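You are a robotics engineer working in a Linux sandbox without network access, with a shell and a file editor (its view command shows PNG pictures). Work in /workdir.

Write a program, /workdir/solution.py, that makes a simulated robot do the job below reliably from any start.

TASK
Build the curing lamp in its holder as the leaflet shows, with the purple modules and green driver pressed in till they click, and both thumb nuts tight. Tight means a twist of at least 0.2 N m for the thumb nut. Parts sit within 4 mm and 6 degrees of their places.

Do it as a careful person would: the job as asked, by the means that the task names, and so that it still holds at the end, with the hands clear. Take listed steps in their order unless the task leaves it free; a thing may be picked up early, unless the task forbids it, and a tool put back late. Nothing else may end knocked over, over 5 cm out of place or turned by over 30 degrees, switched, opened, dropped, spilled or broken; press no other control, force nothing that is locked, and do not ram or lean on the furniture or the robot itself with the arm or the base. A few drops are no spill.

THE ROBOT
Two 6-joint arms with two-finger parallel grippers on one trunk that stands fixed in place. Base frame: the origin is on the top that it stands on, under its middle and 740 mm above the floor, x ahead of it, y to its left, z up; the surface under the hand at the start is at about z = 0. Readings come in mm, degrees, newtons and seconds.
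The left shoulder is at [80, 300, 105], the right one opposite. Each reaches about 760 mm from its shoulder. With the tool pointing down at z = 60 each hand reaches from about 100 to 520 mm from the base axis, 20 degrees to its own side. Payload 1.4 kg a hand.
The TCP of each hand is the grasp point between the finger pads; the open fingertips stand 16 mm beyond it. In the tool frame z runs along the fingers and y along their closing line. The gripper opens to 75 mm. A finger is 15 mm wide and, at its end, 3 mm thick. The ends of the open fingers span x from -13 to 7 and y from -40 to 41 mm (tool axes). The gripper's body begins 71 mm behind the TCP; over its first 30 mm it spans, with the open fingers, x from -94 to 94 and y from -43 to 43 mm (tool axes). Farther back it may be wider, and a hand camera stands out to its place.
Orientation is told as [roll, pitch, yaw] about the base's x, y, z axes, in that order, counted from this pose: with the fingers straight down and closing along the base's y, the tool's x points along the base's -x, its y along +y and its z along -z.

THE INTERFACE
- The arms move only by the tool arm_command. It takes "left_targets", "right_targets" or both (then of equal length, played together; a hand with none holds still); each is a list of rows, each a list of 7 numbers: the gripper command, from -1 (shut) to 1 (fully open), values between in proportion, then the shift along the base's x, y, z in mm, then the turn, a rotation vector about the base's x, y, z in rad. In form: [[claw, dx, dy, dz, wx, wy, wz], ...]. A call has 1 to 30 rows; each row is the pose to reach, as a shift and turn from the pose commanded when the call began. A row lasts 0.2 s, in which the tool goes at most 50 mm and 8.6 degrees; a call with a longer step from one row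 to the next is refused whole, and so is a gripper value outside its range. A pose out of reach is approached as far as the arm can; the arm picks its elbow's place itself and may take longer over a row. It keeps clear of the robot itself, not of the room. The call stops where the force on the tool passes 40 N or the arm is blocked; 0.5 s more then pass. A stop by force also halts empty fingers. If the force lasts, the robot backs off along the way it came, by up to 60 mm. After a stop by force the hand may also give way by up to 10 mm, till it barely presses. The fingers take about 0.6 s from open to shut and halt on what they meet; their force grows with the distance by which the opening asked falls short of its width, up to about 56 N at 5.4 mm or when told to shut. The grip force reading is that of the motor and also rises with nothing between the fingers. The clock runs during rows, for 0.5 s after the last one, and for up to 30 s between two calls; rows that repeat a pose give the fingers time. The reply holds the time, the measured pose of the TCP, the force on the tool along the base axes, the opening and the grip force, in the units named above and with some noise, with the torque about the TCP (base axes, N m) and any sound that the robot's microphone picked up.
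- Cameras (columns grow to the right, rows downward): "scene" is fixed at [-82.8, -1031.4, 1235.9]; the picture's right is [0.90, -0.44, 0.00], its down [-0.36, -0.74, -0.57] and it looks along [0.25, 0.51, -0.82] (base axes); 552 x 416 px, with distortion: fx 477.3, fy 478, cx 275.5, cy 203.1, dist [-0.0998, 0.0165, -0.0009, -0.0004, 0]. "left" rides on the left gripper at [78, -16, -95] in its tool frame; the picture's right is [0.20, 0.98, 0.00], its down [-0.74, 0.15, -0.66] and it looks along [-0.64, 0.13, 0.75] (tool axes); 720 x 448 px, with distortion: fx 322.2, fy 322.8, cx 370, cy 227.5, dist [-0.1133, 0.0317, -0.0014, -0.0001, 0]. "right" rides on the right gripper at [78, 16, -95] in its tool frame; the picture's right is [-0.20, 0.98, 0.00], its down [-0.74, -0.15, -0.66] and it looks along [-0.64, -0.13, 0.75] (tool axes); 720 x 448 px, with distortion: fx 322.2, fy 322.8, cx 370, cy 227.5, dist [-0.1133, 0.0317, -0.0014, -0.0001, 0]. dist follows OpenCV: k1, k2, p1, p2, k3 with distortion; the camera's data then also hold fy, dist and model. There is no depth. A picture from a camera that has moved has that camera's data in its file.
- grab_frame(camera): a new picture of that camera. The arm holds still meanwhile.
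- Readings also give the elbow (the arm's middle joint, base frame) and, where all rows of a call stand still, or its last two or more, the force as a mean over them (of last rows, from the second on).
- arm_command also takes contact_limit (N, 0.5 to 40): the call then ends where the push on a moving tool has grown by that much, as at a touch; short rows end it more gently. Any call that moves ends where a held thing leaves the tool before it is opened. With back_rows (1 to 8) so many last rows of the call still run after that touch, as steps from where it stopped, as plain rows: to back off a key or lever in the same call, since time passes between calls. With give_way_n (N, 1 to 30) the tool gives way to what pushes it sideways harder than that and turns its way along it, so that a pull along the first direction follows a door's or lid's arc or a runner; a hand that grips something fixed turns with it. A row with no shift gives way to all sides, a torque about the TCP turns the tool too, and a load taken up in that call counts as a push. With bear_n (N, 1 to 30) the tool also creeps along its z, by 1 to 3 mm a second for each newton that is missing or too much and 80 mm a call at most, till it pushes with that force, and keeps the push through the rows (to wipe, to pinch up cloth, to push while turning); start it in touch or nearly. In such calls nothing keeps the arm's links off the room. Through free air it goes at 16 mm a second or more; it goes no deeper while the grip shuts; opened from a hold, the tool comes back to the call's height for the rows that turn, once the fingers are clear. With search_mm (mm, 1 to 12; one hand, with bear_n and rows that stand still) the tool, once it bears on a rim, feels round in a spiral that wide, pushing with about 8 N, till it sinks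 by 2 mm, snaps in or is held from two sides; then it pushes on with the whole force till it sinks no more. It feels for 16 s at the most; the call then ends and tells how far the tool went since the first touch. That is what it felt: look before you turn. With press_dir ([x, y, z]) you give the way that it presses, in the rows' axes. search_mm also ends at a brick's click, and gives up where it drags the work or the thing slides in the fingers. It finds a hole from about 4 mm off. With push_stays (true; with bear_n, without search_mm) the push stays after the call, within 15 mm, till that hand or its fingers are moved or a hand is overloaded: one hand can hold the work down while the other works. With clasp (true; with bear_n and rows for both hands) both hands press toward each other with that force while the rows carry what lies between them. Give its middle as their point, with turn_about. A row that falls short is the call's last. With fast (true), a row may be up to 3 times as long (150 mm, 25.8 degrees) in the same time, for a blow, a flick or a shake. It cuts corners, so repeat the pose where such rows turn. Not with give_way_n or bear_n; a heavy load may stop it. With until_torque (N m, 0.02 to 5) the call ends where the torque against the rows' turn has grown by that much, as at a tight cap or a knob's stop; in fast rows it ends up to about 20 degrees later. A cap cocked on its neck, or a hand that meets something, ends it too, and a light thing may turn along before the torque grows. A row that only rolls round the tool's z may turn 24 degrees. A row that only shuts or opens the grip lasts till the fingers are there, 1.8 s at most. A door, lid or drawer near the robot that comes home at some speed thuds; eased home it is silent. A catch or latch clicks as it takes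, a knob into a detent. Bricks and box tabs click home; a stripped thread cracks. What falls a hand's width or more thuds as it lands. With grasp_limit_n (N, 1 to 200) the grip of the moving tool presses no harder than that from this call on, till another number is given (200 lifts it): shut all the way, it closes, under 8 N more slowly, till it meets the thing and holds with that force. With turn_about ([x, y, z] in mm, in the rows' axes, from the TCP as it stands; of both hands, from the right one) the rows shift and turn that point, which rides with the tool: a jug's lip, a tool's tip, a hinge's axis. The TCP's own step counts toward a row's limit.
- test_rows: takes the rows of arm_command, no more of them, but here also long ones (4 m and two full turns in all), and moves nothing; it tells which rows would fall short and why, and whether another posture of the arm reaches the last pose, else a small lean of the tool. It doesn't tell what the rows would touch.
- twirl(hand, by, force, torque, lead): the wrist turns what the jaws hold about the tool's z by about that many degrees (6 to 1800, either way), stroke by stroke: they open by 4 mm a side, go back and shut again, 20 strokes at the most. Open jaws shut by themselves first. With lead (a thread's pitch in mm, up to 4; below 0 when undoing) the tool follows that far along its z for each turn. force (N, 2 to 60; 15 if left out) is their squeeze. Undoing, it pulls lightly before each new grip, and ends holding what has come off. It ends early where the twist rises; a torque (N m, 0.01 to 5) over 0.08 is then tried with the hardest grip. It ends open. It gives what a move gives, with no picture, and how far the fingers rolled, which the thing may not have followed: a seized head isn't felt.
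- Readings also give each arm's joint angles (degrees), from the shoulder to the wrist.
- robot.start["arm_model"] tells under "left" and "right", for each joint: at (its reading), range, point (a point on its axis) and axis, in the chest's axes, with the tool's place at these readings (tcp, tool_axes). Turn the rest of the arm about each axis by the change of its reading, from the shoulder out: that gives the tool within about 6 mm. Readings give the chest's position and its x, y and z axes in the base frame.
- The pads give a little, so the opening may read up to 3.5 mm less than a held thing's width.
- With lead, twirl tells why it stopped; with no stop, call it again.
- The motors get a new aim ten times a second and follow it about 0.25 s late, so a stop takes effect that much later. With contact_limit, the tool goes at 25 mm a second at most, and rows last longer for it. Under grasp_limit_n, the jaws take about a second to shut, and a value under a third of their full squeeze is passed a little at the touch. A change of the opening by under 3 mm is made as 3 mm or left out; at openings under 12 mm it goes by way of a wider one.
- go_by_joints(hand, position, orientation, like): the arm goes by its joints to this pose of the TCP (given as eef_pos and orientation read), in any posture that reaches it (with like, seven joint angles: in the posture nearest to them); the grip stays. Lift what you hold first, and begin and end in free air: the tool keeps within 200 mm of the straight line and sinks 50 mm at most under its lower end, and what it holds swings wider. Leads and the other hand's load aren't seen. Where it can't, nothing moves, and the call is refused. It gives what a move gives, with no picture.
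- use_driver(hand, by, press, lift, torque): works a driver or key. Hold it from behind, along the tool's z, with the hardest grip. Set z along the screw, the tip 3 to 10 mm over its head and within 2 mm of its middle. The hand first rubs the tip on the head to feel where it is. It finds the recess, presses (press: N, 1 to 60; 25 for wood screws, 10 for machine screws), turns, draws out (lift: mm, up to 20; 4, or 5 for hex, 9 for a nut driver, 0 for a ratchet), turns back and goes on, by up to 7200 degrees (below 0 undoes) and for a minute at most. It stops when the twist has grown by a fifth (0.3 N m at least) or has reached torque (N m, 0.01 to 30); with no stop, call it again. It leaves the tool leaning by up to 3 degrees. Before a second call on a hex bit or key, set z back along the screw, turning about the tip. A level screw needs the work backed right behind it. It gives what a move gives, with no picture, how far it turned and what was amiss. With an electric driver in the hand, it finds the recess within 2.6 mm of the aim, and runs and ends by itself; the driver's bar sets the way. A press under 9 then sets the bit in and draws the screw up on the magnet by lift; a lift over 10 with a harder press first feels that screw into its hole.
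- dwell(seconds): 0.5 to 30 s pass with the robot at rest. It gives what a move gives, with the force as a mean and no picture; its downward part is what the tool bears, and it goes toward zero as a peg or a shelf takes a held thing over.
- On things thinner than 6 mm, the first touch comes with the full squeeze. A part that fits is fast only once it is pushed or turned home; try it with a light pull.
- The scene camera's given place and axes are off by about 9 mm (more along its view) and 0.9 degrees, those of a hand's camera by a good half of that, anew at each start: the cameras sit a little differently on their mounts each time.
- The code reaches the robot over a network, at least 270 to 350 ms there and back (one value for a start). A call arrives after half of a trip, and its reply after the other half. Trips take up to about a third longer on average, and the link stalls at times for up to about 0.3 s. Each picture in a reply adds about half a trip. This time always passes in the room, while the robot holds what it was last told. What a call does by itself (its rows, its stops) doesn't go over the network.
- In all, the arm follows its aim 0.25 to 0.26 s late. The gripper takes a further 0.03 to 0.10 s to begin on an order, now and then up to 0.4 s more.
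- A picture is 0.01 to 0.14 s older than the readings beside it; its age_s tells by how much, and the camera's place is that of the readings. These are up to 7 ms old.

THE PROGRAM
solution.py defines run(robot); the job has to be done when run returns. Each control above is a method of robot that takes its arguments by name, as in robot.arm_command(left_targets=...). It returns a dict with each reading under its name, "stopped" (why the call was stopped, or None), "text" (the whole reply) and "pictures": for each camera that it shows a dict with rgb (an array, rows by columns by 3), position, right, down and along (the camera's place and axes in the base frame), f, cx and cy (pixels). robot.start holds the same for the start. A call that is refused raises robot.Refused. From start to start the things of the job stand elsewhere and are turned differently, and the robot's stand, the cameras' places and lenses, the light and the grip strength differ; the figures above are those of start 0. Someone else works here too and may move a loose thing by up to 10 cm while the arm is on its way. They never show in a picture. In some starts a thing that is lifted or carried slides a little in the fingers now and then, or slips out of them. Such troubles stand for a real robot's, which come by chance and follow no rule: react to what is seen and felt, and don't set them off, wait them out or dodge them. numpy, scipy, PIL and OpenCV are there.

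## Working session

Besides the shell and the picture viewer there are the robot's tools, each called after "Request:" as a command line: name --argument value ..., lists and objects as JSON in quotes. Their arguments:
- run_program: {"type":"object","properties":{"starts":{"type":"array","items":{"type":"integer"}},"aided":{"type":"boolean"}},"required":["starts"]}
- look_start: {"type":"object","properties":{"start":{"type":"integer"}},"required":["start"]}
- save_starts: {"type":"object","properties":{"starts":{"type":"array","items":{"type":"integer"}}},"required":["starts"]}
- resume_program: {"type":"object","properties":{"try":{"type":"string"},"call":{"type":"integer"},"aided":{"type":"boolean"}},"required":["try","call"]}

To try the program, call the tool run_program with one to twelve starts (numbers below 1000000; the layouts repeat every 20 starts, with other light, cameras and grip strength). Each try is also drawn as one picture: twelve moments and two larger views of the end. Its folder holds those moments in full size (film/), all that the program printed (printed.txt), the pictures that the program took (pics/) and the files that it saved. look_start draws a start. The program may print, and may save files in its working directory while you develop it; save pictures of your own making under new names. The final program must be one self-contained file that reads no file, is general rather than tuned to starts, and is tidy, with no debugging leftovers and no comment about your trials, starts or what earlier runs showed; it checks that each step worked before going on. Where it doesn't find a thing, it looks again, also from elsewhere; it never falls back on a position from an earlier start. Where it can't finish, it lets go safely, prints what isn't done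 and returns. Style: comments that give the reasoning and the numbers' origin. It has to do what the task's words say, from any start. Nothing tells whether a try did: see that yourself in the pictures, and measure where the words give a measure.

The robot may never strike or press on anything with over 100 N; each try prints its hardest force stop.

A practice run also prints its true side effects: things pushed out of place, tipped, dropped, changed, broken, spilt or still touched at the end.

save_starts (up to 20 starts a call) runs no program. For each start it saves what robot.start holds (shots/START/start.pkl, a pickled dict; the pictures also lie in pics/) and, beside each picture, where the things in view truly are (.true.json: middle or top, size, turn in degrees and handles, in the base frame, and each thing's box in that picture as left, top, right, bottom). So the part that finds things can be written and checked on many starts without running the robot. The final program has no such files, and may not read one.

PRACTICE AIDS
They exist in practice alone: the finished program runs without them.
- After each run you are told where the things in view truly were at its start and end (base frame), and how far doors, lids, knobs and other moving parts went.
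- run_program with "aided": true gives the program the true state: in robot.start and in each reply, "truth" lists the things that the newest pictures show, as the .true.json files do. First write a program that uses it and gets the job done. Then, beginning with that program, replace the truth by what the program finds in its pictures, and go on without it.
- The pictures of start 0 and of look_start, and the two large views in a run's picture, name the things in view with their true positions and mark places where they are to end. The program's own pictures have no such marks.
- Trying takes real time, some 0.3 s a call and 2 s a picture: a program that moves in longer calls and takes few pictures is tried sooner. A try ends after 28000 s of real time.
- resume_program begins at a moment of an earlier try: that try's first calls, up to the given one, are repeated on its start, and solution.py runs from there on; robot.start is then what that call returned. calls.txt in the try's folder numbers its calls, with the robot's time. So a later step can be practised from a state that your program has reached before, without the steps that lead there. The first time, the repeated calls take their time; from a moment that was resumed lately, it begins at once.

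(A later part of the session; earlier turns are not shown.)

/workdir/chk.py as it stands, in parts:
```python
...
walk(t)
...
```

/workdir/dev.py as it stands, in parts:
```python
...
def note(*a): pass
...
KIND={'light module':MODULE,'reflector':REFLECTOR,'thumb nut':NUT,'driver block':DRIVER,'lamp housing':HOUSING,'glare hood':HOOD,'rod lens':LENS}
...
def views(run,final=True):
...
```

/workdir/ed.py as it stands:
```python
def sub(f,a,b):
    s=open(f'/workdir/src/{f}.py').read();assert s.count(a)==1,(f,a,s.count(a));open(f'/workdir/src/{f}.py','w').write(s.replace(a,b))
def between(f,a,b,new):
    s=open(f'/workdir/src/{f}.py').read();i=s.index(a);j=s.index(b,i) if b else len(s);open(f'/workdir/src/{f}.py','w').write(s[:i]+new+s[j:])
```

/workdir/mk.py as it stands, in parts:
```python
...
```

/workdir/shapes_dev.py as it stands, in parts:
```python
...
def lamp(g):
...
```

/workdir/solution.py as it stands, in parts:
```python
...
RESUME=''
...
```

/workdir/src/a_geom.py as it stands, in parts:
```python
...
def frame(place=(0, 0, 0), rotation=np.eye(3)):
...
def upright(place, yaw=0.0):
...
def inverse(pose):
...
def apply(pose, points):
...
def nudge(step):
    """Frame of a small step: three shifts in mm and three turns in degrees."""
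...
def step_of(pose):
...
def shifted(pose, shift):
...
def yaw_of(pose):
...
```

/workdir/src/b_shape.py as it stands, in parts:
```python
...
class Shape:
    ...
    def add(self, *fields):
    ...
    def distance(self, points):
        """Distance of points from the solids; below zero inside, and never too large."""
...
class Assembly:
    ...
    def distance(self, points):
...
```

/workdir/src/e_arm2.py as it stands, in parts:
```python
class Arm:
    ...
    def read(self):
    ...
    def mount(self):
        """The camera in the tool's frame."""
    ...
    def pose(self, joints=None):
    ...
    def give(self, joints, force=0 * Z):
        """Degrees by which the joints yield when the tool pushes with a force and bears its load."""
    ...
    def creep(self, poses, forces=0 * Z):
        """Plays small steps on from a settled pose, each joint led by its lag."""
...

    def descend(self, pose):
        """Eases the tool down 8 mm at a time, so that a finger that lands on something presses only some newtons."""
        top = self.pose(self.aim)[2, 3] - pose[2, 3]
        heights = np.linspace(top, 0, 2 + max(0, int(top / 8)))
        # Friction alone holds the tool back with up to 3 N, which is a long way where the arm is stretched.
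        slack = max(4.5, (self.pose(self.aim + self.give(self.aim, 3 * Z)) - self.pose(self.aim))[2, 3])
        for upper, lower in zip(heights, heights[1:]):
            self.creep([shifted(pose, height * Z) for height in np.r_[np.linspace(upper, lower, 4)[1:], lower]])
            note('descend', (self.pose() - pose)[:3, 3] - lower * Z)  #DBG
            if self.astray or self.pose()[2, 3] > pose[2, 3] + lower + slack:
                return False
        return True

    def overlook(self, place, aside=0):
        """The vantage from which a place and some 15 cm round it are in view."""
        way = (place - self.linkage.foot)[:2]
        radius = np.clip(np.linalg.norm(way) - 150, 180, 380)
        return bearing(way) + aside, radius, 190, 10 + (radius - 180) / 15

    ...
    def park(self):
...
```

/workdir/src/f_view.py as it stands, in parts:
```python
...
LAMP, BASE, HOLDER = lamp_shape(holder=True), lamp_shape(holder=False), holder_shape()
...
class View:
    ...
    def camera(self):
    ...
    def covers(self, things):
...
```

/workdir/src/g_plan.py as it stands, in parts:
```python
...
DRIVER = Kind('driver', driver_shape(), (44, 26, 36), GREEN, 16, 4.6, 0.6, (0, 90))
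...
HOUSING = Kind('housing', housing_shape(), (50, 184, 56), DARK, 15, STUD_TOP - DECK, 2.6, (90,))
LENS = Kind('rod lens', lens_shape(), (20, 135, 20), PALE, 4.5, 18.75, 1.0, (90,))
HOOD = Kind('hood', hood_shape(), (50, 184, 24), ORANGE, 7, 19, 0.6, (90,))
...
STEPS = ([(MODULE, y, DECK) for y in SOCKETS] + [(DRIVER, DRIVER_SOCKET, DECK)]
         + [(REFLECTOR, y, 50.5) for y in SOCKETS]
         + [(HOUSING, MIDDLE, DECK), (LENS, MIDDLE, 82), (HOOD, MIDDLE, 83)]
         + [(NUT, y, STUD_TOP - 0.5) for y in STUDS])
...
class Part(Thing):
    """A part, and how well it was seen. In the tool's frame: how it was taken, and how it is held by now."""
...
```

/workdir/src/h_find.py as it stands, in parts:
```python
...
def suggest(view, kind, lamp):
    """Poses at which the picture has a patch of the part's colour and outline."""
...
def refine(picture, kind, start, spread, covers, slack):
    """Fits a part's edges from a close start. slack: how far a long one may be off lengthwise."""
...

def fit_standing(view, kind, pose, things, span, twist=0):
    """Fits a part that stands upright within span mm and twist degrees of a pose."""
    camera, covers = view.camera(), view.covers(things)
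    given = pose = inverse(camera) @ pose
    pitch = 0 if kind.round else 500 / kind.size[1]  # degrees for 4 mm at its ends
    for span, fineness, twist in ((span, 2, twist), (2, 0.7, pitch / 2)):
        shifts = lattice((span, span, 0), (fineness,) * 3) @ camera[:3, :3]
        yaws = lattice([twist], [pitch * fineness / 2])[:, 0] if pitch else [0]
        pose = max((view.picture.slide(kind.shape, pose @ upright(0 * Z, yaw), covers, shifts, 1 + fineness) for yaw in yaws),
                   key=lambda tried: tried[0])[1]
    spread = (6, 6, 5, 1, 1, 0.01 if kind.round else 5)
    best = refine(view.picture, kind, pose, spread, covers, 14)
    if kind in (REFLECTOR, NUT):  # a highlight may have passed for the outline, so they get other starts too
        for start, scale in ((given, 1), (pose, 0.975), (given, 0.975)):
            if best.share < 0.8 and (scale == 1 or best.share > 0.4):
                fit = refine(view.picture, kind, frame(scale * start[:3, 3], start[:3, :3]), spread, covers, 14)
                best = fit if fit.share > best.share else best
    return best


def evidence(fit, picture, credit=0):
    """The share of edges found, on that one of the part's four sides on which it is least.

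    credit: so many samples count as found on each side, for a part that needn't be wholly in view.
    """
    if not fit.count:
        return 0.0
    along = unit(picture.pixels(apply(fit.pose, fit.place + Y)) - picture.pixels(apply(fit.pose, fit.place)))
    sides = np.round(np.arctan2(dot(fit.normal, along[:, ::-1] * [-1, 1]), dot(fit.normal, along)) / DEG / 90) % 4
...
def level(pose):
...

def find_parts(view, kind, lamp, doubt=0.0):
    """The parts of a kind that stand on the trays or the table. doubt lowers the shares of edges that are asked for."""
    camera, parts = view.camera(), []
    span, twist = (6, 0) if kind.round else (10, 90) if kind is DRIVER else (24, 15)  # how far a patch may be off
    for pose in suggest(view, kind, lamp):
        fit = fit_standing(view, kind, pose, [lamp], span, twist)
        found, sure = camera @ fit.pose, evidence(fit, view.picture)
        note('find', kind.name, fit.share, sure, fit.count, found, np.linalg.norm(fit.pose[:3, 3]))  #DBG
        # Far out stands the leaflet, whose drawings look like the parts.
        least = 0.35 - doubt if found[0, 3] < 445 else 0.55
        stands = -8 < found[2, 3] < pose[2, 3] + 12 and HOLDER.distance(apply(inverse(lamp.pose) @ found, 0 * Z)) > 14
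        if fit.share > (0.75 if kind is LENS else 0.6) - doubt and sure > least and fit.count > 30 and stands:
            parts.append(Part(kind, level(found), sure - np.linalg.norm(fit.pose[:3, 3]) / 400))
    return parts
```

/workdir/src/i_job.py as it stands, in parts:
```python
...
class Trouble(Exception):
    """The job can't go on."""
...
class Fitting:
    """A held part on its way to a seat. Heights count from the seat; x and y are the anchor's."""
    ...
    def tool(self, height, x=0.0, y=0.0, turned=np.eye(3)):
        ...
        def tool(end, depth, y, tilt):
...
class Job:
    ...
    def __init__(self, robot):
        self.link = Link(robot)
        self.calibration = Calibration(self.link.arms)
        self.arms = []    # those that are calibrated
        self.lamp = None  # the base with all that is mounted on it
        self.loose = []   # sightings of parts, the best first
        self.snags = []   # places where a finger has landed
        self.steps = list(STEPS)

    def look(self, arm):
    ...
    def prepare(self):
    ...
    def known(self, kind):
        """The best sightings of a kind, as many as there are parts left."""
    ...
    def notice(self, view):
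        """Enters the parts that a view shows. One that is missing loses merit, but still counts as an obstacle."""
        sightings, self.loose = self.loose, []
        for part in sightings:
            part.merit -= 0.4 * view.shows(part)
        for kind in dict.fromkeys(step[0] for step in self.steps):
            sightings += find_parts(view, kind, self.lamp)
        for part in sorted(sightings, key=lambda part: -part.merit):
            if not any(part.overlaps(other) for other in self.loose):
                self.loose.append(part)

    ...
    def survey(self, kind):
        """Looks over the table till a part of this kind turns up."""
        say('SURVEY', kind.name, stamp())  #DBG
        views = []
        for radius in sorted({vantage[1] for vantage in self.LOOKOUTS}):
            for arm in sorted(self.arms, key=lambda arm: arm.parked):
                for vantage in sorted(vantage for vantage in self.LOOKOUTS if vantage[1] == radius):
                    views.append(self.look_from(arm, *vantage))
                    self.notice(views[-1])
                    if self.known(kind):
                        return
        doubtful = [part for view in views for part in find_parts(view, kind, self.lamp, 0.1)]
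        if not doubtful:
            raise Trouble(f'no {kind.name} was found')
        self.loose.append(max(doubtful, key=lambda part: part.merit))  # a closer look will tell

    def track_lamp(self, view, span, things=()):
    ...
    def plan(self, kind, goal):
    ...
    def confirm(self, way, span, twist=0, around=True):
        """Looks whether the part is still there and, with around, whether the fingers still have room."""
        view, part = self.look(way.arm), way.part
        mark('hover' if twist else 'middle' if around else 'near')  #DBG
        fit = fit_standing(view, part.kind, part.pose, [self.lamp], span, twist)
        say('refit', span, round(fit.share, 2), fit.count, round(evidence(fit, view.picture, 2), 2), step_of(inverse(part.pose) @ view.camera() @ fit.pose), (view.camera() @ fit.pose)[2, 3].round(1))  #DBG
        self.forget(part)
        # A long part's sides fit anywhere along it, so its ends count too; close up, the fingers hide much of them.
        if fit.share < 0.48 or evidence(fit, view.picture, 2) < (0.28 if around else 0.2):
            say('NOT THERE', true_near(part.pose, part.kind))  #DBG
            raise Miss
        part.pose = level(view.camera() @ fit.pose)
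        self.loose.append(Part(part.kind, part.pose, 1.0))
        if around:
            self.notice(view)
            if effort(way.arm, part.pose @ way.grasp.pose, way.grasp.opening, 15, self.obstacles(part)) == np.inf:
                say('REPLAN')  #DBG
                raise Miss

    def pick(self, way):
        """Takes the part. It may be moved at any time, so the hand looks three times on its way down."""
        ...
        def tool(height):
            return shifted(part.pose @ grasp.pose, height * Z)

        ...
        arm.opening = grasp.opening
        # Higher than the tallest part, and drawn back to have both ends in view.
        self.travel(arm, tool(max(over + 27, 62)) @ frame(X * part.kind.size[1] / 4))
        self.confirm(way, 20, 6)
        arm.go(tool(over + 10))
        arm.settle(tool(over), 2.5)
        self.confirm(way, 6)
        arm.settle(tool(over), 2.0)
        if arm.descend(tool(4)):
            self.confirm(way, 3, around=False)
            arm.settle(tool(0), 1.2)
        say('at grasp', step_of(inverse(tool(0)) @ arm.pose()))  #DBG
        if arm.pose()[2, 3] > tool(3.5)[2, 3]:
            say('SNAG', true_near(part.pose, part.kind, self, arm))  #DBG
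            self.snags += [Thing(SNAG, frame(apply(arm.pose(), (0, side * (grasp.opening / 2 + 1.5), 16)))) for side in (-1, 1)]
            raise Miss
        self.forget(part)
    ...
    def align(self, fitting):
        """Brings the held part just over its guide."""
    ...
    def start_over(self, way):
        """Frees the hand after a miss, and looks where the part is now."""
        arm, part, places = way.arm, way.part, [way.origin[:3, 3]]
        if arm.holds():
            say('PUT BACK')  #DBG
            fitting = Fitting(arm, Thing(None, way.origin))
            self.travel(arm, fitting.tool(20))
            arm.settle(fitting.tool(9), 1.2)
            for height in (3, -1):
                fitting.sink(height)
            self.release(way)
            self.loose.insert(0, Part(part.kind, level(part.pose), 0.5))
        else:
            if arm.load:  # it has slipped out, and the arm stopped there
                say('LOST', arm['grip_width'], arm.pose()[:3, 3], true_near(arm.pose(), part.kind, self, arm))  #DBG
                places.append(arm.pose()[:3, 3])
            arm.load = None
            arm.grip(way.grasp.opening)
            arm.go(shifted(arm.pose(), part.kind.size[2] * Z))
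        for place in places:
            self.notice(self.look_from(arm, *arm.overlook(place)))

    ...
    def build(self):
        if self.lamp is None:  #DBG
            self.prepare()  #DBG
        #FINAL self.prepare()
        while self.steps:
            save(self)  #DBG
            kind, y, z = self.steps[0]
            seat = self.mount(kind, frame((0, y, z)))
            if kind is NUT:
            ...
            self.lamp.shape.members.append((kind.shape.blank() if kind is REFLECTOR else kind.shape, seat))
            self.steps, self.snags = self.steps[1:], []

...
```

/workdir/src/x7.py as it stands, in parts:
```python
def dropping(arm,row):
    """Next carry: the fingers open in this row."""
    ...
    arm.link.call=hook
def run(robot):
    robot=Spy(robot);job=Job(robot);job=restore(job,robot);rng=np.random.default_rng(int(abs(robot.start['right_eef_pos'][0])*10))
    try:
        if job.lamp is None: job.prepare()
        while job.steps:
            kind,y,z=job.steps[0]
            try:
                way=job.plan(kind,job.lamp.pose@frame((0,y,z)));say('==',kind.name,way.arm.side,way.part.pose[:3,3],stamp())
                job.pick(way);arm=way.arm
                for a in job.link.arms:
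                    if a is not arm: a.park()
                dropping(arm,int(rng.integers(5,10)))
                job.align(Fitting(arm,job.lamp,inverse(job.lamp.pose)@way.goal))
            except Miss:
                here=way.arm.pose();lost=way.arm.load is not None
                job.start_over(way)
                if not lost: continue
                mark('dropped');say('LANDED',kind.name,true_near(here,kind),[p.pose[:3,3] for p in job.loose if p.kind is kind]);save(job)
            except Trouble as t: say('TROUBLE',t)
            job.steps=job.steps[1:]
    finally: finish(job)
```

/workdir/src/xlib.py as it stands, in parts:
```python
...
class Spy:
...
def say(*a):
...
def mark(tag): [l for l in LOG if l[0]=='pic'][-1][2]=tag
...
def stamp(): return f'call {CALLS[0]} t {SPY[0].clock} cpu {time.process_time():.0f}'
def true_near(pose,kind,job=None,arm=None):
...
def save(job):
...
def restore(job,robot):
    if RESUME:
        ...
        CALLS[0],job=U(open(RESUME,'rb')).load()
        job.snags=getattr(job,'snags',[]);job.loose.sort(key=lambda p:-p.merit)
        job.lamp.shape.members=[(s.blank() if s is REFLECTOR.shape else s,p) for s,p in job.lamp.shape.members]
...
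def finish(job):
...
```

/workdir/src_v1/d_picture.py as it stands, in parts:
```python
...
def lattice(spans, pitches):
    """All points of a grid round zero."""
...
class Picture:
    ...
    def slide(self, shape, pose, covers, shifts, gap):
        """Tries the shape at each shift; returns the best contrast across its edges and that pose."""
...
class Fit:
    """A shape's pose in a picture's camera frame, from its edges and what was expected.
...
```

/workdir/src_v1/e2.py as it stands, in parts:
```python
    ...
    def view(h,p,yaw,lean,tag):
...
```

```bash
cd /workdir && python - <<'EOF'
s=open('src/x7.py').read()
s=s[:s.index('def run(robot)')]+'''def run(robot):
    robot=Spy(robot);job=Job(robot);job=restore(job,robot);rng=np.random.default_rng(int(abs(robot.start['right_eef_pos'][0])*10))
    try:
        if job.lamp is None: job.prepare()
        dead=[]
        for n in (8,7,8,9,8,9):
            kind,y,z=STEPS[n];drop=True
            if kind in dead: continue
            try:
              for _ in range(8):
                way=job.plan(kind,job.lamp.pose@frame((0,y,z)));say('==',kind.name,way.arm.side,way.part.pose[:3,3],round(way.cost),stamp())
                try:
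                    job.pick(way);arm=way.arm
                    for a in job.link.arms:
                        if a is not arm: a.park()
                    if drop: dropping(arm,int(rng.integers(6,11)));drop=False
                    f=Fitting(arm,job.lamp,inverse(job.lamp.pose)@way.goal);f.seat=shifted(f.seat,0*Z)
                    job.align(f);say('RECOVERED',kind.name,true_near(arm.pose(),kind),(arm.pose()@arm.load.grip)[:3,3]);job.start_over(way);break
                except Miss:
                    here=way.arm.pose();lost=way.arm.load is not None
                    job.start_over(way)
                    if lost: mark('dropped');say('LANDED',kind.name,true_near(here,kind),[p.pose[:3,3] for p in job.loose if p.kind is kind]);save(job)
              else: raise Trouble('eight')
            except Trouble as t: say('TROUBLE',t);dead.append(kind)
    finally: finish(job)
'''
open('src/x8.py','w').write(s)
EOF
./mk.py - x8
```

```text
(no output)
```

Request:
run_program --starts '[80,82,87,89]' --aided true

```text
start 80: the program ran to its end; ended at 1366 s after 486 calls; force stops 0; side effects: none; picture: runs/032_start80/film.png
truly, at the start (base frame, mm): reflector middle [297.0, 132.0, 18.0], turned -109.0 degrees; reflector middle [275.0, 66.0, 18.0], turned -109.0 degrees; reflector middle [252.0, -1.0, 18.0], turned -109.0 degrees; lamp housing middle [345.0, 42.0, 32.0], turned -109.0 degrees; rod lens middle [322.0, -670.0, 22.0], turned 1.0 degrees; glare hood middle [393.0, -669.0, 16.0], turned -89.0 degrees; light module middle [234.0, 154.0, 11.0], turned -109.0 degrees; light module middle [211.0, 87.0, 11.0], turned -109.0 degrees; light module middle [189.0, 21.0, 11.0], turned -109.0 degrees; thumb nut middle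 [252.0, -677.0, 12.0], turned -89.0 degrees; thumb nut middle [254.0, -747.0, 12.0], turned -89.0 degrees; driver block middle [255.0, -597.0, 22.0], turned -89.0 degrees; finned lamp base middle [310.0, -300.0, 60.0], turned -90.0 degrees; leaflet middle [618.0, -400.0, 133.0], turned -76.0 degrees; kitting tray middle [282.0, 63.0, 7.0], turned -109.0 degrees; lens cradle middle [322.0, -670.0, 12.0], turned -89.0 degrees
truly, at the end (base frame, mm): lamp housing middle [380.0, -57.0, 41.0], turned -55.0 degrees; rod lens middle [305.0, -598.0, 20.0], turned -28.0 degrees; glare hood middle [404.0, -614.0, 16.0], turned -76.0 degrees; light module middle [234.0, 153.0, 11.0], turned -109.0 degrees; light module middle [212.0, 87.0, 11.0], turned -109.0 degrees; light module middle [189.0, 21.0, 11.0], turned -109.0 degrees; thumb nut middle [252.0, -677.0, 12.0], turned -89.0 degrees; thumb nut middle [254.0, -747.0, 12.0], turned -89.0 degrees; driver block middle [255.0, -597.0, 22.0], turned -89.0 degrees; kitting tray middle [327.0, -670.0, 7.0], turned -89.0 degrees; lens cradle middle [359.0, -672.0, 12.0], turned -83.0 degrees; finned lamp base middle [310.0, -300.0, 60.0], turned -90.0 degrees; leaflet middle [618.0, -400.0, 133.0], turned -76.0 degrees
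left 12 call 486 t 1365.6 cpu 515

start 82: the program ran to its end; ended at 959 s after 328 calls; force stops 0; side effects: none; picture: runs/032_start82/film.png
truly, at the start (base frame, mm): reflector middle [331.0, 313.0, 18.0], turned -106.0 degrees; reflector middle [311.0, 246.0, 18.0], turned -106.0 degrees; reflector middle [292.0, 179.0, 18.0], turned -106.0 degrees; lamp housing middle [382.0, 225.0, 32.0], turned -106.0 degrees; rod lens middle [307.0, -425.0, 22.0], turned -14.0 degrees; glare hood middle [376.0, -443.0, 16.0], turned -104.0 degrees; light module middle [267.0, 332.0, 11.0], turned -106.0 degrees; light module middle [247.0, 265.0, 11.0], turned -106.0 degrees; light module middle [227.0, 198.0, 11.0], turned -106.0 degrees; thumb nut middle [238.0, -413.0, 12.0], turned -104.0 degrees; thumb nut middle [221.0, -481.0, 12.0], turned -104.0 degrees; driver block middle [262.0, -337.0, 22.0], turned -104.0 degrees; kitting tray middle [319.0, 244.0, 7.0], turned -106.0 degrees; lens cradle middle [307.0, -425.0, 12.0], turned -104.0 degrees; kitting tray middle [312.0, -427.0, 7.0], turned -104.0 degrees; finned lamp base middle [310.0, -100.0, 60.0], turned -90.0 degrees
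truly, at the end (base frame, mm): reflector middle [331.0, 313.0, 18.0], turned -106.0 degrees; reflector middle [312.0, 246.0, 18.0], turned -106.0 degrees; reflector middle [292.0, 179.0, 18.0], turned -106.0 degrees; lamp housing middle [385.0, 210.0, 32.0], turned -120.0 degrees; rod lens middle [294.0, -307.0, 23.0], turned -175.0 degrees; glare hood middle [394.0, -237.0, 12.0], turned -95.0 degrees; light module middle [267.0, 332.0, 11.0], turned -106.0 degrees; light module middle [247.0, 265.0, 11.0], turned -106.0 degrees; light module middle [228.0, 198.0, 11.0], turned -106.0 degrees; thumb nut middle [238.0, -413.0, 12.0], turned -104.0 degrees; thumb nut middle [221.0, -481.0, 12.0], turned -104.0 degrees; driver block middle [260.0, -337.0, 22.0], turned -103.0 degrees; finned lamp base middle [310.0, -100.0, 60.0], turned -90.0 degrees; lens cradle middle [305.0, -428.0, 12.0], turned -101.0 degrees; kitting tray middle [312.0, -427.0, 7.0], turned -104.0 degrees; kitting tray middle [320.0, 244.0, 7.0], turned -106.0 degrees
left 12 call 328 t 958.3 cpu 348

start 87: the program ran to its end; ended at 1828 s after 498 calls; force stops 0; side effects: none; picture: runs/032_start87/film.png
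truly, at the start (base frame, mm): reflector middle [227.0, 71.0, 18.0], turned -69.0 degrees; reflector middle [252.0, 6.0, 18.0], turned -69.0 degrees; reflector middle [278.0, -59.0, 18.0], turned -69.0 degrees; lamp housing middle [321.0, 33.0, 32.0], turned -69.0 degrees; rod lens middle [287.0, -637.0, 22.0], turned -27.0 degrees; glare hood middle [350.0, -670.0, 16.0], turned -117.0 degrees; light module middle [164.0, 47.0, 11.0], turned -69.0 degrees; light module middle [190.0, -18.0, 11.0], turned -69.0 degrees; light module middle [215.0, -84.0, 11.0], turned -69.0 degrees; thumb nut middle [223.0, -610.0, 12.0], turned -117.0 degrees; thumb nut middle [191.0, -672.0, 12.0], turned -117.0 degrees; driver block middle [264.0, -541.0, 22.0], turned -117.0 degrees; finned lamp base middle [310.0, -300.0, 60.0], turned -90.0 degrees; leaflet middle [620.0, -396.0, 133.0], turned -103.0 degrees; kitting tray middle [260.0, 9.0, 7.0], turned -69.0 degrees; lens cradle middle [287.0, -637.0, 12.0], turned -117.0 degrees
truly, at the end (base frame, mm): reflector middle [227.0, 71.0, 18.0], turned -69.0 degrees; reflector middle [252.0, 6.0, 18.0], turned -69.0 degrees; reflector middle [272.0, -66.0, 18.0], turned -69.0 degrees; lamp housing middle [364.0, -73.0, 42.0], turned -32.0 degrees; rod lens middle [308.0, -570.0, 23.0], turned 163.0 degrees; glare hood middle [354.0, -613.0, 16.0], turned -93.0 degrees; light module middle [164.0, 47.0, 11.0], turned -69.0 degrees; light module middle [190.0, -18.0, 11.0], turned -69.0 degrees; light module middle [215.0, -84.0, 11.0], turned -69.0 degrees; thumb nut middle [223.0, -609.0, 12.0], turned -117.0 degrees; thumb nut middle [191.0, -672.0, 12.0], turned -117.0 degrees; driver block middle [264.0, -541.0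, 22.0], turned -117.0 degrees; lens cradle middle [290.0, -635.0, 12.0], turned -106.0 degrees; kitting tray middle [292.0, -639.0, 7.0], turned -117.0 degrees; finned lamp base middle [310.0, -300.0, 60.0], turned -90.0 degrees; leaflet middle [620.0, -396.0, 133.0], turned -103.0 degrees
left 12 call 498 t 1827.3 cpu 898

start 89: the program ran to its end; ended at 940 s after 322 calls; force stops 0; side effects: none; picture: runs/032_start89/film.png
truly, at the start (base frame, mm): reflector middle [252.0, 121.0, 18.0], turned -103.0 degrees; reflector middle [235.0, 53.0, 18.0], turned -103.0 degrees; reflector middle [219.0, -16.0, 18.0], turned -103.0 degrees; lamp housing middle [308.0, 36.0, 32.0], turned -103.0 degrees; rod lens middle [280.0, -674.0, 22.0], turned 32.0 degrees; glare hood middle [340.0, -637.0, 16.0], turned -58.0 degrees; light module middle [186.0, 136.0, 11.0], turned -103.0 degrees; light module middle [170.0, 68.0, 11.0], turned -103.0 degrees; light module middle [154.0, 0.0, 11.0], turned -103.0 degrees; thumb nut middle [223.0, -715.0, 12.0], turned -58.0 degrees; thumb nut middle [260.0, -775.0, 12.0], turned -58.0 degrees; driver block middle [185.0, -645.0, 22.0], turned -58.0 degrees; finned lamp base middle [310.0, -300.0, 60.0], turned -90.0 degrees; leaflet middle [550.0, -192.0, 133.0], turned -90.0 degrees; kitting tray middle [243.0, 51.0, 7.0], turned -103.0 degrees; kitting tray middle [284.0, -672.0, 7.0], turned -58.0 degrees
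truly, at the end (base frame, mm): reflector middle [252.0, 121.0, 18.0], turned -103.0 degrees; reflector middle [236.0, 53.0, 18.0], turned -103.0 degrees; reflector middle [219.0, -15.0, 18.0], turned -103.0 degrees; lamp housing middle [304.0, 22.0, 32.0], turned -100.0 degrees; rod lens middle [297.0, -616.0, 14.0], turned -121.0 degrees; glare hood middle [351.0, -603.0, 21.0], turned -40.0 degrees; light module middle [186.0, 136.0, 11.0], turned -103.0 degrees; light module middle [170.0, 68.0, 11.0], turned -103.0 degrees; light module middle [154.0, 0.0, 11.0], turned -103.0 degrees; thumb nut middle [223.0, -715.0, 12.0], turned -58.0 degrees; thumb nut middle [260.0, -775.0, 12.0], turned -58.0 degrees; driver block middle [185.0, -645.0, 22.0], turned -58.0 degrees; finned lamp base middle [310.0, -300.0, 60.0], turned -90.0 degrees; lens cradle middle [278.0, -675.0, 12.0], turned -56.0 degrees; kitting tray middle [284.0, -672.0, 7.0], turned -58.0 degrees
left 12 call 322 t 939.1 cpu 417
```

```bash
cd /workdir; for s in 80 82 87 89; do echo "--- $s"; grep -E "^(LANDED|TROUBLE|SNAG|BAD|NO WAY|RECOV|SURVEY|NOT|REPL|\!\!)" runs/032_start$s/say.txt | grep -v "stops so far: [0-9]*, the hardest at [0-9]* N$" | sed 's/array//g; s/  */ /g' | cut -c1-110; done
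```

```text
--- 80
SURVEY rod lens call 24 t 44.1 cpu 68
LANDED rod lens ('TRUE', [321.0, -670.0, 22.0], 2.0, 90, 10.0) []
SURVEY rod lens call 57 t 160.3 cpu 116
RECOVERED rod lens ('TRUE', [310.0, -276.0, 113.0], 172.0, 89, 101.0) [ 306.6 -277.4 104.7]
LANDED housing ('TRUE', [380.0, -57.0, 41.0], -55.0, 8, 0.0) [([381.6, -53.7, 5.6])]
NOT THERE ('TRUE', [380.0, -57.0, 41.0], -55.0, 8, 0.0)
NOT THERE ('TRUE', [380.0, -57.0, 41.0], -55.0, 8, 0.0)
NOT THERE ('TRUE', [380.0, -57.0, 41.0], -55.0, 8, 0.0)
NOT THERE ('TRUE', [380.0, -57.0, 41.0], -55.0, 8, 0.0)
NOT THERE ('TRUE', [380.0, -57.0, 41.0], -55.0, 8, 0.0)
NOT THERE ('TRUE', [380.0, -57.0, 41.0], -55.0, 8, 0.0)
NOT THERE ('TRUE', [380.0, -57.0, 41.0], -55.0, 8, 0.0)
TROUBLE eight
LANDED rod lens ('TRUE', [319.0, -638.0, 22.0], -5.0, 90, 11.0) [([ 313.9, -643.4, 10.9])]
BAD GRIP ('TRUE', [320.0, -638.0, 22.0], -7.0, 90, 11.0)
SURVEY rod lens call 199 t 576.1 cpu 270
BAD GRIP ('TRUE', [324.0, -637.0, 23.0], 172.0, 90, 13.0)
SURVEY rod lens call 219 t 630.9 cpu 291
BAD GRIP ('TRUE', [333.0, -637.0, 22.0], -11.0, 90, 11.0)
SURVEY rod lens call 240 t 686.0 cpu 311
BAD GRIP ('TRUE', [339.0, -636.0, 22.0], -15.0, 90, 10.0)
SURVEY rod lens call 260 t 736.4 cpu 330
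NO WAY rod lens [('hood', ([ 386.4, -673.3, 4.8])), ('light module', ([187.5, 21. , 4.7])), ('driver', ([ 249.
SURVEY rod lens call 262 t 744.1 cpu 335
REPLAN
RECOVERED rod lens ('TRUE', [310.0, -273.0, 113.0], 180.0, 90, 99.0) [ 306.5 -277.3 103.4]
LANDED hood ('TRUE', [407.0, -634.0, 16.0], -85.0, 0, 4.0) [([ 401.9, -640.8, 4.4])]
RECOVERED hood ('TRUE', [310.0, -275.0, 117.0], 90.0, 0, 105.0) [ 306. -277.9 105.8]
LANDED rod lens ('TRUE', [304.0, -599.0, 20.0], -28.0, 95, 1.0) [([ 301.7, -607.8, 2.4])]
REPLAN
RECOVERED rod lens ('TRUE', [309.0, -289.0, 124.0], -1.0, 91, 111.0) [ 305.7 -281.1 107.9]
LANDED hood ('TRUE', [405.0, -614.0, 16.0], -76.0, 0, 4.0) [([ 400.2, -619.5, 5.1])]
SNAG ('TRUE', [405.0, -614.0, 16.0], -76.0, 0, 4.0)
RECOVERED hood ('TRUE', [310.0, -277.0, 117.0], 90.0, 0, 105.0) [ 305.8 -278.5 105. ]
--- 82
LANDED rod lens ('TRUE', [310.0, -412.0, 22.0], -48.0, 90, 12.0) [([ 294.8, -420.4, 5.1])]
RECOVERED rod lens ('TRUE', [311.0, -76.0, 111.0], 84.0, 92, 98.0) [294.7 -81.6 103.2]
LANDED housing ('TRUE', [385.0, 208.0, 32.0], -119.0, 0, 4.0) [([373.4, 203.3, 4.5])]
RECOVERED housing ('TRUE', [310.0, -76.0, 145.0], 90.0, 0, 116.0) [296.8 -80.9 117.5]
LANDED rod lens ('TRUE', [312.0, -402.0, 22.0], -58.0, 90, 12.0) [([ 294.8, -409.7, 10.1])]
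RECOVERED rod lens ('TRUE', [311.0, -81.0, 112.0], 95.0, 94, 98.0) [294.4 -80.6 103.8]
LANDED hood ('TRUE', [384.0, -361.0, 22.0], -100.0, 6, 1.0) [([ 368.7, -368.1, 7.3])]
RECOVERED hood ('TRUE', [310.0, -75.0, 117.0], -90.0, 1, 103.0) [294.6 -81.1 105.3]
LANDED rod lens ('TRUE', [342.0, -305.0, 24.0], 75.0, 95, 8.0) [([ 326. , -310.7, 11.5])]
RECOVERED rod lens ('TRUE', [310.0, -77.0, 110.0], 83.0, 95, 94.0) [294.1 -80.9 104.2]
LANDED hood ('TRUE', [395.0, -237.0, 12.0], -95.0, 0, 0.0) [([ 378. , -243.6, -0.3])]
REPLAN
RECOVERED hood ('TRUE', [310.0, -75.0, 116.0], -90.0, 0, 103.0) [294.4 -81.6 104.2]
--- 87
SURVEY rod lens call 18 t 35.8 cpu 32
LANDED rod lens ('TRUE', [289.0, -632.0, 22.0], -46.0, 90, 12.0) [([ 279.7, -646.2, 8.9])]
RECOVERED rod lens ('TRUE', [310.0, -277.0, 114.0], 66.0, 89, 103.0) [ 304.8 -281.9 103.9]
SURVEY housing call 74 t 218.2 cpu 76
LANDED housing ('TRUE', [364.0, -73.0, 42.0], -32.0, 6, 4.0) []
SURVEY housing call 106 t 327.6 cpu 136
NOT THERE ('TRUE', [364.0, -73.0, 42.0], -32.0, 6, 4.0)
SURVEY housing call 133 t 477.7 cpu 236
NOT THERE ('TRUE', [364.0, -73.0, 42.0], -32.0, 6, 4.0)
SURVEY housing call 160 t 609.0 cpu 324
NOT THERE ('TRUE', [364.0, -73.0, 42.0], -32.0, 6, 4.0)
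SURVEY housing call 187 t 730.6 cpu 402
NOT THERE ('TRUE', [364.0, -73.0, 42.0], -32.0, 6, 4.0)
SURVEY housing call 214 t 857.2 cpu 486
NOT THERE ('TRUE', [364.0, -73.0, 42.0], -32.0, 6, 4.0)
SURVEY housing call 240 t 998.2 cpu 585
NOT THERE ('TRUE', [364.0, -73.0, 42.0], -32.0, 6, 4.0)
SURVEY housing call 266 t 1127.6 cpu 672
TROUBLE no housing was found
LANDED rod lens ('TRUE', [306.0, -602.0, 22.0], -113.0, 90, 12.0) [([ 296.2, -613.8, 10.8])]
RECOVERED rod lens ('TRUE', [311.0, -275.0, 107.0], 90.0, 84, 91.0) [ 305.2 -281.5 103. ]
LANDED hood ('TRUE', [349.0, -636.0, 16.0], -104.0, 0, 4.0) [([ 340.2, -646.6, 6.5])]
RECOVERED hood ('TRUE', [310.0, -275.0, 119.0], 90.0, 0, 106.0) [ 304.8 -282.1 106.4]
LANDED rod lens ('TRUE', [313.0, -572.0, 23.0], 159.0, 91, 8.0) [([ 304.2, -579.5, 13.9])]
RECOVERED rod lens ('TRUE', [310.0, -276.0, 115.0], 1.0, 90, 101.0) [ 304.1 -281.9 104.9]
LANDED hood ('TRUE', [355.0, -612.0, 20.0], -93.0, 4, 2.0) [([ 346.5, -622.4, 8.3])]
RECOVERED hood ('TRUE', [310.0, -275.0, 117.0], 90.0, 0, 104.0) [ 305. -281.4 104.4]
--- 89
LANDED rod lens ('TRUE', [278.0, -671.0, 22.0], 26.0, 90, 12.0) [([ 278.9, -676.6, 10.1])]
RECOVERED rod lens ('TRUE', [311.0, -275.0, 113.0], 50.0, 89, 102.0) [ 312.1 -275.8 103.2]
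LANDED housing ('TRUE', [303.0, 22.0, 32.0], -100.0, 0, 4.0) [([305.2, 23.5, 4.6])]
RECOVERED housing ('TRUE', [310.0, -274.0, 143.0], -91.0, 1, 114.0) [ 311.6 -275.8 115.4]
LANDED rod lens ('TRUE', [287.0, -649.0, 26.0], -165.0, 100, 2.0) []
SURVEY rod lens call 154 t 426.6 cpu 182
RECOVERED rod lens ('TRUE', [310.0, -274.0, 113.0], 1.0, 90, 100.0) [ 311.1 -275.8 103.1]
LANDED hood ('TRUE', [351.0, -603.0, 21.0], -40.0, 13, 4.0) []
SURVEY hood call 209 t 575.4 cpu 228
NOT THERE ('TRUE', [351.0, -603.0, 21.0], -40.0, 13, 4.0)
NOT THERE ('TRUE', [351.0, -603.0, 21.0], -40.0, 13, 4.0)
NOT THERE ('TRUE', [351.0, -603.0, 21.0], -40.0, 13, 4.0)
NOT THERE ('TRUE', [351.0, -603.0, 21.0], -40.0, 13, 4.0)
NOT THERE ('TRUE', [351.0, -603.0, 21.0], -40.0, 13, 4.0)
NOT THERE ('TRUE', [351.0, -603.0, 21.0], -40.0, 13, 4.0)
NOT THERE ('TRUE', [351.0, -603.0, 21.0], -40.0, 13, 4.0)
TROUBLE eight
LANDED rod lens ('TRUE', [297.0, -616.0, 14.0], -121.0, 90, 0.0) []
SURVEY rod lens call 314 t 898.2 cpu 388
NO WAY rod lens [('light module', ([155.5, -2.1, 4.6])), ('reflector', ([236.8, 50.9, 4.9])), ('light module',
SURVEY rod lens call 320 t 927.1 cpu 410
NO WAY rod lens [('thumb nut', ([ 223.1, -716.8, 4.7])), ('rod lens', ([ 296.5, -616.2, 5.1])), ('driver', ([ 
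TROUBLE the rod lens is out of reachgrep: warning: stray \ before !
grep: warning: stray \ before !
grep: warning: stray \ before !
grep: warning: stray \ before !
grep: warning: stray \ before !
grep: warning: stray \ before !
grep: warning: stray \ before !
grep: warning: stray \ before !
```

```bash
cd /workdir && cat > t33.py <<'EOF'
from dev import *
np.set_printoptions(precision=1)
def tl(p): return step_of(inverse(upright(p[:3,3],yaw_of(p)))@p)[3:5]
def tilted(view,kind,best,covers):
    up=best.pose;out=best
    mid=frame(Z*kind.size[2]/2)
    for pitch,roll in [(0,0),(7,0),(-7,0),(14,0),(-14,0),(0,12),(0,-12)][:5 if kind is LENS else 7]:
        start=up@mid@nudge([0,0,0,pitch,roll,0])@inverse(mid)
        start=view.picture.slide(kind.shape,start,covers,lattice((8,8,0),(2,2,2))@view.camera()[:3,:3],2.5)[1]
        spread=(8,8,8,5,0.5 if kind is LENS else 5,5)
        f=refine(view.picture,kind,Fit(view.picture,kind.shape,start,spread,covers,9).pose,spread,covers,14)
        if f.share>out.share: out=f
    return out
if __name__=='__main__':
  for run in ('032_start80','032_start87','032_start89','032_start82','031_start89','031_start87'):
    seen=set()
    for v in views(run):
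        if v.part or not v.truth: continue
        for k in v.truth:
            kind=KIND.get(k['name'])
            if kind not in (HOUSING,HOOD,LENS): continue
            t=abs(k['tilt']-(90 if kind is LENS else 0))
            if not 3<t<30: continue
            near=[p for n,p in v.d['loose'] if n==kind.name and np.linalg.norm(p[:2,3]-k['centre'][:2])<40]
            if v.tag=='hover' and near and np.linalg.norm(v.arm.pose(v.joints)[:2,3]-k['centre'][:2])<80: pose,span,tw=near[0],20,6
            elif v.tag=='dropped':
                S=[p for p in suggest(v,kind,v.lamp) if np.linalg.norm(p[:2,3]-k['centre'][:2])<50]
                if not S: print(run,v.call,kind.name,t,'no suggestion');continue
                pose,span,tw=S[0],24,15
            else: continue
            key=(kind.name,t,v.tag)
            if key in seen: continue
            seen.add(key)
            f=fit_standing(v,kind,pose,[v.lamp],span,tw);t0=time.time();g=tilted(v,kind,f,v.covers([v.lamp]));p=v.camera()@g.pose
            print(run,v.call,v.tag,kind.name,t,'up %.2f %.2f'%(f.share,evidence(f,v.picture)),'tilted %.2f %.2f'%(g.share,evidence(g,v.picture)),tl(p),apply(p,Z*kind.size[2]/2)-k['centre'],'%.1fs'%(time.time()-t0))
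EOF
OMP_NUM_THREADS=1 python t33.py
```

```text
032_start80 118 dropped housing 8 up 0.65 0.38 tilted 1.00 0.96 [7.3 4.7] [-3.4 -1.5  0.4] 0.4s
032_start80 120 hover housing 8 up 0.30 0.20 tilted 0.82 0.76 [6.9 4.7] [-3.  -2.1  1.1] 0.5s
032_start80 182 housing 8 no suggestion
032_start80 317 housing 8 no suggestion
032_start80 369 housing 8 no suggestion
032_start80 369 dropped rod lens 5 up 0.95 0.91 tilted 0.95 0.91 [-1.2 -0. ] [-2.4 -9.  -7.6] 0.2s
032_start80 371 hover rod lens 5 up 0.85 0.60 tilted 0.85 0.60 [-0.2  0. ] [ -4.6  -2.4 -12.9] 0.2s
032_start80 437 housing 8 no suggestion
032_start87 106 dropped housing 6 up 0.80 0.29 tilted 0.87 0.81 [-3.6  3.2] [-2.1 -5.4 -0.6] 0.4s
032_start87 307 housing 6 no suggestion
032_start87 363 housing 6 no suggestion
032_start87 417 housing 6 no suggestion
032_start87 470 housing 6 no suggestion
032_start87 470 dropped hood 4 up 0.94 0.83 tilted 0.94 0.83 [ 2.5 -0.2] [ -9.3 -11.6  -0.7] 0.4s
032_start87 472 hover hood 4 up 0.88 0.71 tilted 0.98 0.96 [-3.3  0.5] [-10.8  -7.9   2.1] 0.5s
032_start89 154 dropped rod lens 10 up 0.76 0.33 tilted 0.97 0.70 [15.   1.7] [ 12.9 -17.5  -9.1] 0.2s
032_start89 158 hover rod lens 10 up 0.67 0.22 tilted 0.99 0.89 [-10.5   0. ] [ 0.5 -2.4  1.1] 0.2s
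032_start89 209 dropped hood 13 up 0.55 0.47 tilted 0.96 0.91 [  0.2 -12.5] [ 0.8 -2.6  0.3] 0.4s
032_start89 245 hover hood 13 up 0.72 0.26 tilted 0.89 0.78 [-0.  12.1] [-0.1 -2.4  0.5] 0.5s
032_start82 199 dropped hood 6 up 0.89 0.59 tilted 1.00 0.94 [-5.5  0.4] [-18.2  -6.8   0.3] 0.4s
032_start82 201 hover hood 6 up 0.88 0.32 tilted 1.00 0.97 [ 5.1 -0.6] [-19.5  -7.9   1.2] 0.5s
032_start82 247 dropped rod lens 5 up 0.89 0.60 tilted 0.93 0.60 [-3.4  0.1] [-17.2  -5.9  -1. ] 0.2s
032_start82 249 hover rod lens 5 up 0.94 0.00 tilted 0.99 0.80 [ 4.7 -0.2] [-19.6  -8.6   1.9] 0.2s
032_start82 295 dropped rod lens 7 up 0.56 0.37 tilted 0.67 0.17 [ 5.6 -0.4] [-14.4   8.4  -6.7] 0.2s
031_start89 201 dropped housing 23 up 0.42 0.22 tilted 0.90 0.82 [  0.2 -22.7] [ 1.7  0.2 -0.4] 0.5s
031_start89 222 housing 23 no suggestion
031_start89 329 housing 23 no suggestion
031_start89 348 housing 23 no suggestion
031_start89 369 housing 23 no suggestion
031_start87 184 dropped housing 4 up 0.63 0.46 tilted 0.66 0.49 [ 3.6 -6.2] [  7.7  -4.6 -11.7] 0.5s
031_start87 204 housing 4 no suggestion
031_start87 204 dropped rod lens 5 up 0.82 0.00 tilted 0.93 0.50 [ 1.7 -0. ] [ -9.1 -12.   -1.7] 0.2s
031_start87 227 housing 4 no suggestion
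031_start87 248 housing 4 no suggestion
031_start87 267 housing 4 no suggestion
```

```bash
cd /workdir && cat > e.py <<'EOF'
from ed import *
sub('h_find','''def fit_standing(view, kind, pose, things, span, twist=0):
    """Fits a part that stands upright within span mm and twist degrees of a pose."""''','''def fit_standing(view, kind, pose, things, span, twist=0, upset=False):
    """Fits a part that stands within span mm and twist degrees of a pose. An upset one may lean on something."""''')
sub('h_find','''                best = fit if fit.share > best.share else best
    return best
''','''                best = fit if fit.share > best.share else best
    if upset and not kind.round:
        middle, shifts = best.pose @ frame(Z * kind.size[2] / 2), lattice((8, 8, 0), (2, 2, 2)) @ camera[:3, :3]
        leans = [(pitch, 0) for pitch in (0, 7, -7, 14, -14)] + [(0, roll) for roll in (12, -12) if kind is not LENS]
        spread = (8, 8, 8, 5, 0.5 if kind is LENS else 5, 5)  # a rod's roll doesn't show
        for lean in leans:
            start = middle @ nudge([0, 0, 0, *lean, 0]) @ frame(-Z * kind.size[2] / 2)
            start = view.picture.slide(kind.shape, start, covers, shifts, 2.5)[1]
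            fit = refine(view.picture, kind, Fit(view.picture, kind.shape, start, spread, covers, 9).pose, spread, covers, 14)
            best = fit if fit.share > best.share + 0.02 else best
    return best
''')
between('h_find','def find_parts(',None,'''def find_parts(view, kind, lamp, upset):
    """The parts of a kind that stand on the trays or the table.

    One that is upset, as after a fall, may lie askew and close to other things, so less is asked of its sighting.
    """
    camera, parts, doubt = view.camera(), [], 0.1 * upset
    span, twist = (6, 0) if kind.round else (10, 90) if kind is DRIVER else (24, 15)  # how far a patch may be off
    for pose in suggest(view, kind, lamp):
        fit = fit_standing(view, kind, pose, [lamp], span, twist, upset)
        found, sure = camera @ fit.pose, evidence(fit, view.picture)
        note('find', kind.name, fit.share, sure, fit.count, found, np.linalg.norm(fit.pose[:3, 3]))  #DBG
        # Far out stands the leaflet, whose drawings look like the parts.
        least = 0.35 - doubt if found[0, 3] < 445 else 0.55
        stands = (-8 < found[2, 3] < pose[2, 3] + (22 if upset else 12)
                  and HOLDER.distance(apply(inverse(lamp.pose) @ found, 0 * Z)) > (5 if upset else 14))
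        if fit.share > (0.75 if kind is LENS else 0.6) - doubt and sure > least and fit.count > 30 and stands:
            parts.append(Part(kind, found if upset else level(found), sure - np.linalg.norm(fit.pose[:3, 3]) / 400))
    return parts
''')
sub('i_job',"""        self.snags = []   # places where a finger has landed
""","""        self.snags = []   # places where a finger has landed
        self.upset = None  # the kind of a part that has fallen, or doesn't show as it should
""")
sub('i_job',"sightings += find_parts(view, kind, self.lamp)","sightings += find_parts(view, kind, self.lamp, kind is self.upset)")
sub('i_job',"""        doubtful = [part for view in views for part in find_parts(view, kind, self.lamp, 0.1)]
        if not doubtful:
            raise Trouble(f'no {kind.name} was found')
        self.loose.append(max(doubtful, key=lambda part: part.merit))  # a closer look will tell
""","""        self.upset = kind
        for view in views:
            self.notice(view)
        if not self.known(kind):
            raise Trouble(f'no {kind.name} was found')
""")
sub('i_job',"""        view, part = self.look(way.arm), way.part
        mark('hover' if twist else 'middle' if around else 'near')  #DBG
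        fit = fit_standing(view, part.kind, part.pose, [self.lamp], span, twist)
""","""        view, part, upset = self.look(way.arm), way.part, way.part.kind is self.upset
        mark('hover' if twist else 'middle' if around else 'near')  #DBG
        fit = fit_standing(view, part.kind, part.pose, [self.lamp], span, twist, upset)
""")
sub('i_job',"""        part.pose = level(view.camera() @ fit.pose)
        self.loose.append(""","""        part.pose = view.camera() @ fit.pose if upset else level(view.camera() @ fit.pose)
        self.loose.append(""")
sub('i_job',"return shifted(part.pose @ grasp.pose, height * Z)","return part.pose @ frame(height * Z) @ grasp.pose")
sub('i_job',"if arm.descend(tool(4)):","if arm.descend(tool, over, 4):")
sub('i_job',"""                places.append(arm.pose()[:3, 3])
""","""                self.upset = part.kind
                places.append(arm.pose()[:3, 3])
""")
sub('i_job',"self.steps, self.snags = self.steps[1:], []","self.steps, self.snags, self.upset = self.steps[1:], [], None")
between('e_arm2','    def descend(','    def overlook','''    def descend(self, tool, top, bottom):
        """Eases down the poses tool(height), 8 mm at a time, so that a finger that lands on something presses lightly."""
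        heights = np.linspace(top, bottom, 2 + int((top - bottom) / 8))
        # Friction alone holds the tool back with up to 3 N, which is a long way where the arm is stretched.
        slack = max(4.5, (self.pose(self.aim + self.give(self.aim, 3 * Z)) - self.pose(self.aim))[2, 3])
        for upper, lower in zip(heights, heights[1:]):
            self.creep([tool(height) for height in np.r_[np.linspace(upper, lower, 4)[1:], lower]])
            note('descend', (self.pose() - tool(lower))[:3, 3])  #DBG
            if self.astray or self.pose()[2, 3] > tool(lower)[2, 3] + slack:
                return False
        return True

''')
sub('xlib',"job.snags=getattr(job,'snags',[]);","job.upset=getattr(job,'upset',None);")
EOF
python e.py; ./mk.py - x8; python chk.py; ls runs/032_start80/*.pkl runs/032_start87/*.pkl runs/032_start89/*.pkl | tr '\n' ' '
```

```text
attrs? ['Pickler', 'Unpickler', '__module__', '__name__', 'as_euler', 'as_matrix', 'as_rotvec', 'default_rng', 'equations', 'from_euler', 'from_matrix', 'grab_frame', 'integers', 'inv', 'matrix_rank', 'neighbors', 'norm', 'process_time', 'simplices', 'time']
unused ['OUT', 'persistent_id', 'persistent_load', 'run']
runs/032_start80/log.pkl runs/032_start80/s118.pkl runs/032_start80/s182.pkl runs/032_start80/s317.pkl runs/032_start80/s369.pkl runs/032_start80/s437.pkl runs/032_start80/s57.pkl runs/032_start87/log.pkl runs/032_start87/s106.pkl runs/032_start87/s307.pkl runs/032_start87/s363.pkl runs/032_start87/s417.pkl runs/032_start87/s44.pkl runs/032_start87/s470.pkl runs/032_start89/log.pkl runs/032_start89/s102.pkl runs/032_start89/s154.pkl runs/032_start89/s209.pkl runs/032_start89/s314.pkl runs/032_start89/s45.pkl 
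```

```bash
cd /workdir && cat > src/x9.py <<'EOF'
def run(robot):
    robot=Spy(robot);job=restore(None,robot);n=9 if 's209' in RESUME else 7
    kind,y,z=STEPS[n];job.upset=kind;job.loose=[p for p in job.loose if p.kind is not kind]
    try:
        job.notice(job.look([a for a in job.arms if not a.parked][0]))
        if n==7: job.mount(kind,frame((0,y,z)))
        else:
          for _ in range(4):
            way=job.plan(kind,job.lamp.pose@frame((0,y,z)));say('==',way.cost,way.part.pose)
            try: job.pick(way);job.align(Fitting(way.arm,job.lamp,inverse(job.lamp.pose)@way.goal));say('RECOVERED',true_near(way.arm.pose(),kind));break
            except Miss: job.start_over(way)
    except Trouble as t: say('TROUBLE',t)
    finally: finish(job)
EOF
./mk.py /workdir/runs/032_start80/s118.pkl x9
```

```text
(no output)
```

Request:
resume_program --try "032_start80" --call 118 --aided true

```text
start 80: the program ran to its end; ended at 422 s after 32 calls; force stops 0; side effects: none; picture: runs/033_start80/film.png
truly, at the start (base frame, mm): reflector middle [297.0, 132.0, 18.0], turned -109.0 degrees; reflector middle [275.0, 66.0, 18.0], turned -109.0 degrees; reflector middle [252.0, -1.0, 18.0], turned -109.0 degrees; lamp housing middle [345.0, 42.0, 32.0], turned -109.0 degrees; rod lens middle [322.0, -670.0, 22.0], turned 1.0 degrees; glare hood middle [393.0, -669.0, 16.0], turned -89.0 degrees; light module middle [234.0, 154.0, 11.0], turned -109.0 degrees; light module middle [211.0, 87.0, 11.0], turned -109.0 degrees; light module middle [189.0, 21.0, 11.0], turned -109.0 degrees; thumb nut middle [252.0, -677.0, 12.0], turned -89.0 degrees; thumb nut middle [254.0, -747.0, 12.0], turned -89.0 degrees; driver block middle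 [255.0, -597.0, 22.0], turned -89.0 degrees; finned lamp base middle [310.0, -300.0, 60.0], turned -90.0 degrees; leaflet middle [618.0, -400.0, 133.0], turned -76.0 degrees; kitting tray middle [282.0, 63.0, 7.0], turned -109.0 degrees; lens cradle middle [322.0, -670.0, 12.0], turned -89.0 degrees
truly, at the end (base frame, mm): reflector middle [298.0, 132.0, 18.0], turned -109.0 degrees; reflector middle [275.0, 66.0, 18.0], turned -109.0 degrees; reflector middle [252.0, 0.0, 18.0], turned -109.0 degrees; lamp housing middle [309.0, -274.0, 74.0], turned -90.0 degrees; rod lens middle [320.0, -668.0, 22.0], turned 1.0 degrees; glare hood middle [393.0, -669.0, 16.0], turned -89.0 degrees; light module middle [234.0, 153.0, 11.0], turned -109.0 degrees; thumb nut middle [252.0, -677.0, 12.0], turned -89.0 degrees; thumb nut middle [254.0, -747.0, 12.0], turned -89.0 degrees; driver block middle [255.0, -597.0, 22.0], turned -89.0 degrees; finned lamp base middle [310.0, -300.0, 60.0], turned -90.0 degrees; leaflet middle [618.0, -400.0, 133.0], turned -76.0 degrees; kitting tray middle [282.0, 63.0, 7.0], turned -109.0 degrees; lens cradle middle [321.0, -670.0, 12.0], turned -89.0 degrees; kitting tray middle [327.0, -670.0, 7.0], turned -89.0 degrees
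left 12 call 150 t 421.8 cpu 27
```

```bash
cd /workdir && cut -c1-130 runs/033*/say.txt | head -40; ./mk.py /workdir/runs/032_start89/s209.pkl x9
```

```text
== housing right lean 0 cost 9.0 [372.7 -56.9  13.8] known 14 call 119 t 0 cpu 10
refit 20 0.82 311 0.71 [-1.1 -2.   0.5 -0.3  0.3 -0.5] 14.2
refit 6 0.88 254 0.77 [ 0.1  2.   0.  -0.2 -0.2  0.3] 14.5
refit 3 0.87 186 0.69 [ 0.5 -0.2  0.3  0.3  0.1 -0.1] 14.7
at grasp [-1.2  0.4 -1.1  0.1 -0.  -0.4]
grip 49.6 56.2
in hand 0.89 167 [-0.8  0.2  0.5  0.1 -0.  -0.1] tip 16.1
lamp 0.98 317 [-0.5 -0.8 -0.3  0.   0.  -0. ]
aligned [ 90.  -55.4  85.6]
in hand 0.9 168 [-0.6  0.1  0.6  0.  -0.2 -0.1] tip 16.3
lamp 1.0 231 [ 0.2  0.5  0.2 -0.   0.   0. ]
aligned [-0.6 -0.5 69.6]
sink 58.8 [-0.2  0.  56. ] [ 0.4 -0.4 -2. ]
sink 44.8 [-0.4  0.5 41.8] [ 1.6 -0.3 -2.6]
sink 30.6 [-0.6  0.4 28.1] [ 0.4  0.9 -0.9]
sink 16.9 [-0.9  0.3 13.5] [ 0.7 -0.3 -0.4]
sink -1 [-0.2  0.4  0.6] [ 0.5 -1.2  3.1]
lamp 0.98 267 [-0.4  0.5  0.1 -0.  -0.   0.1]
seated 0.9 157 [-0.8  0.6  0.2  0.   0.1  0.1] ('TRUE', [309.0, -274.0, 74.0], -90.0, 0, 46.0)
```

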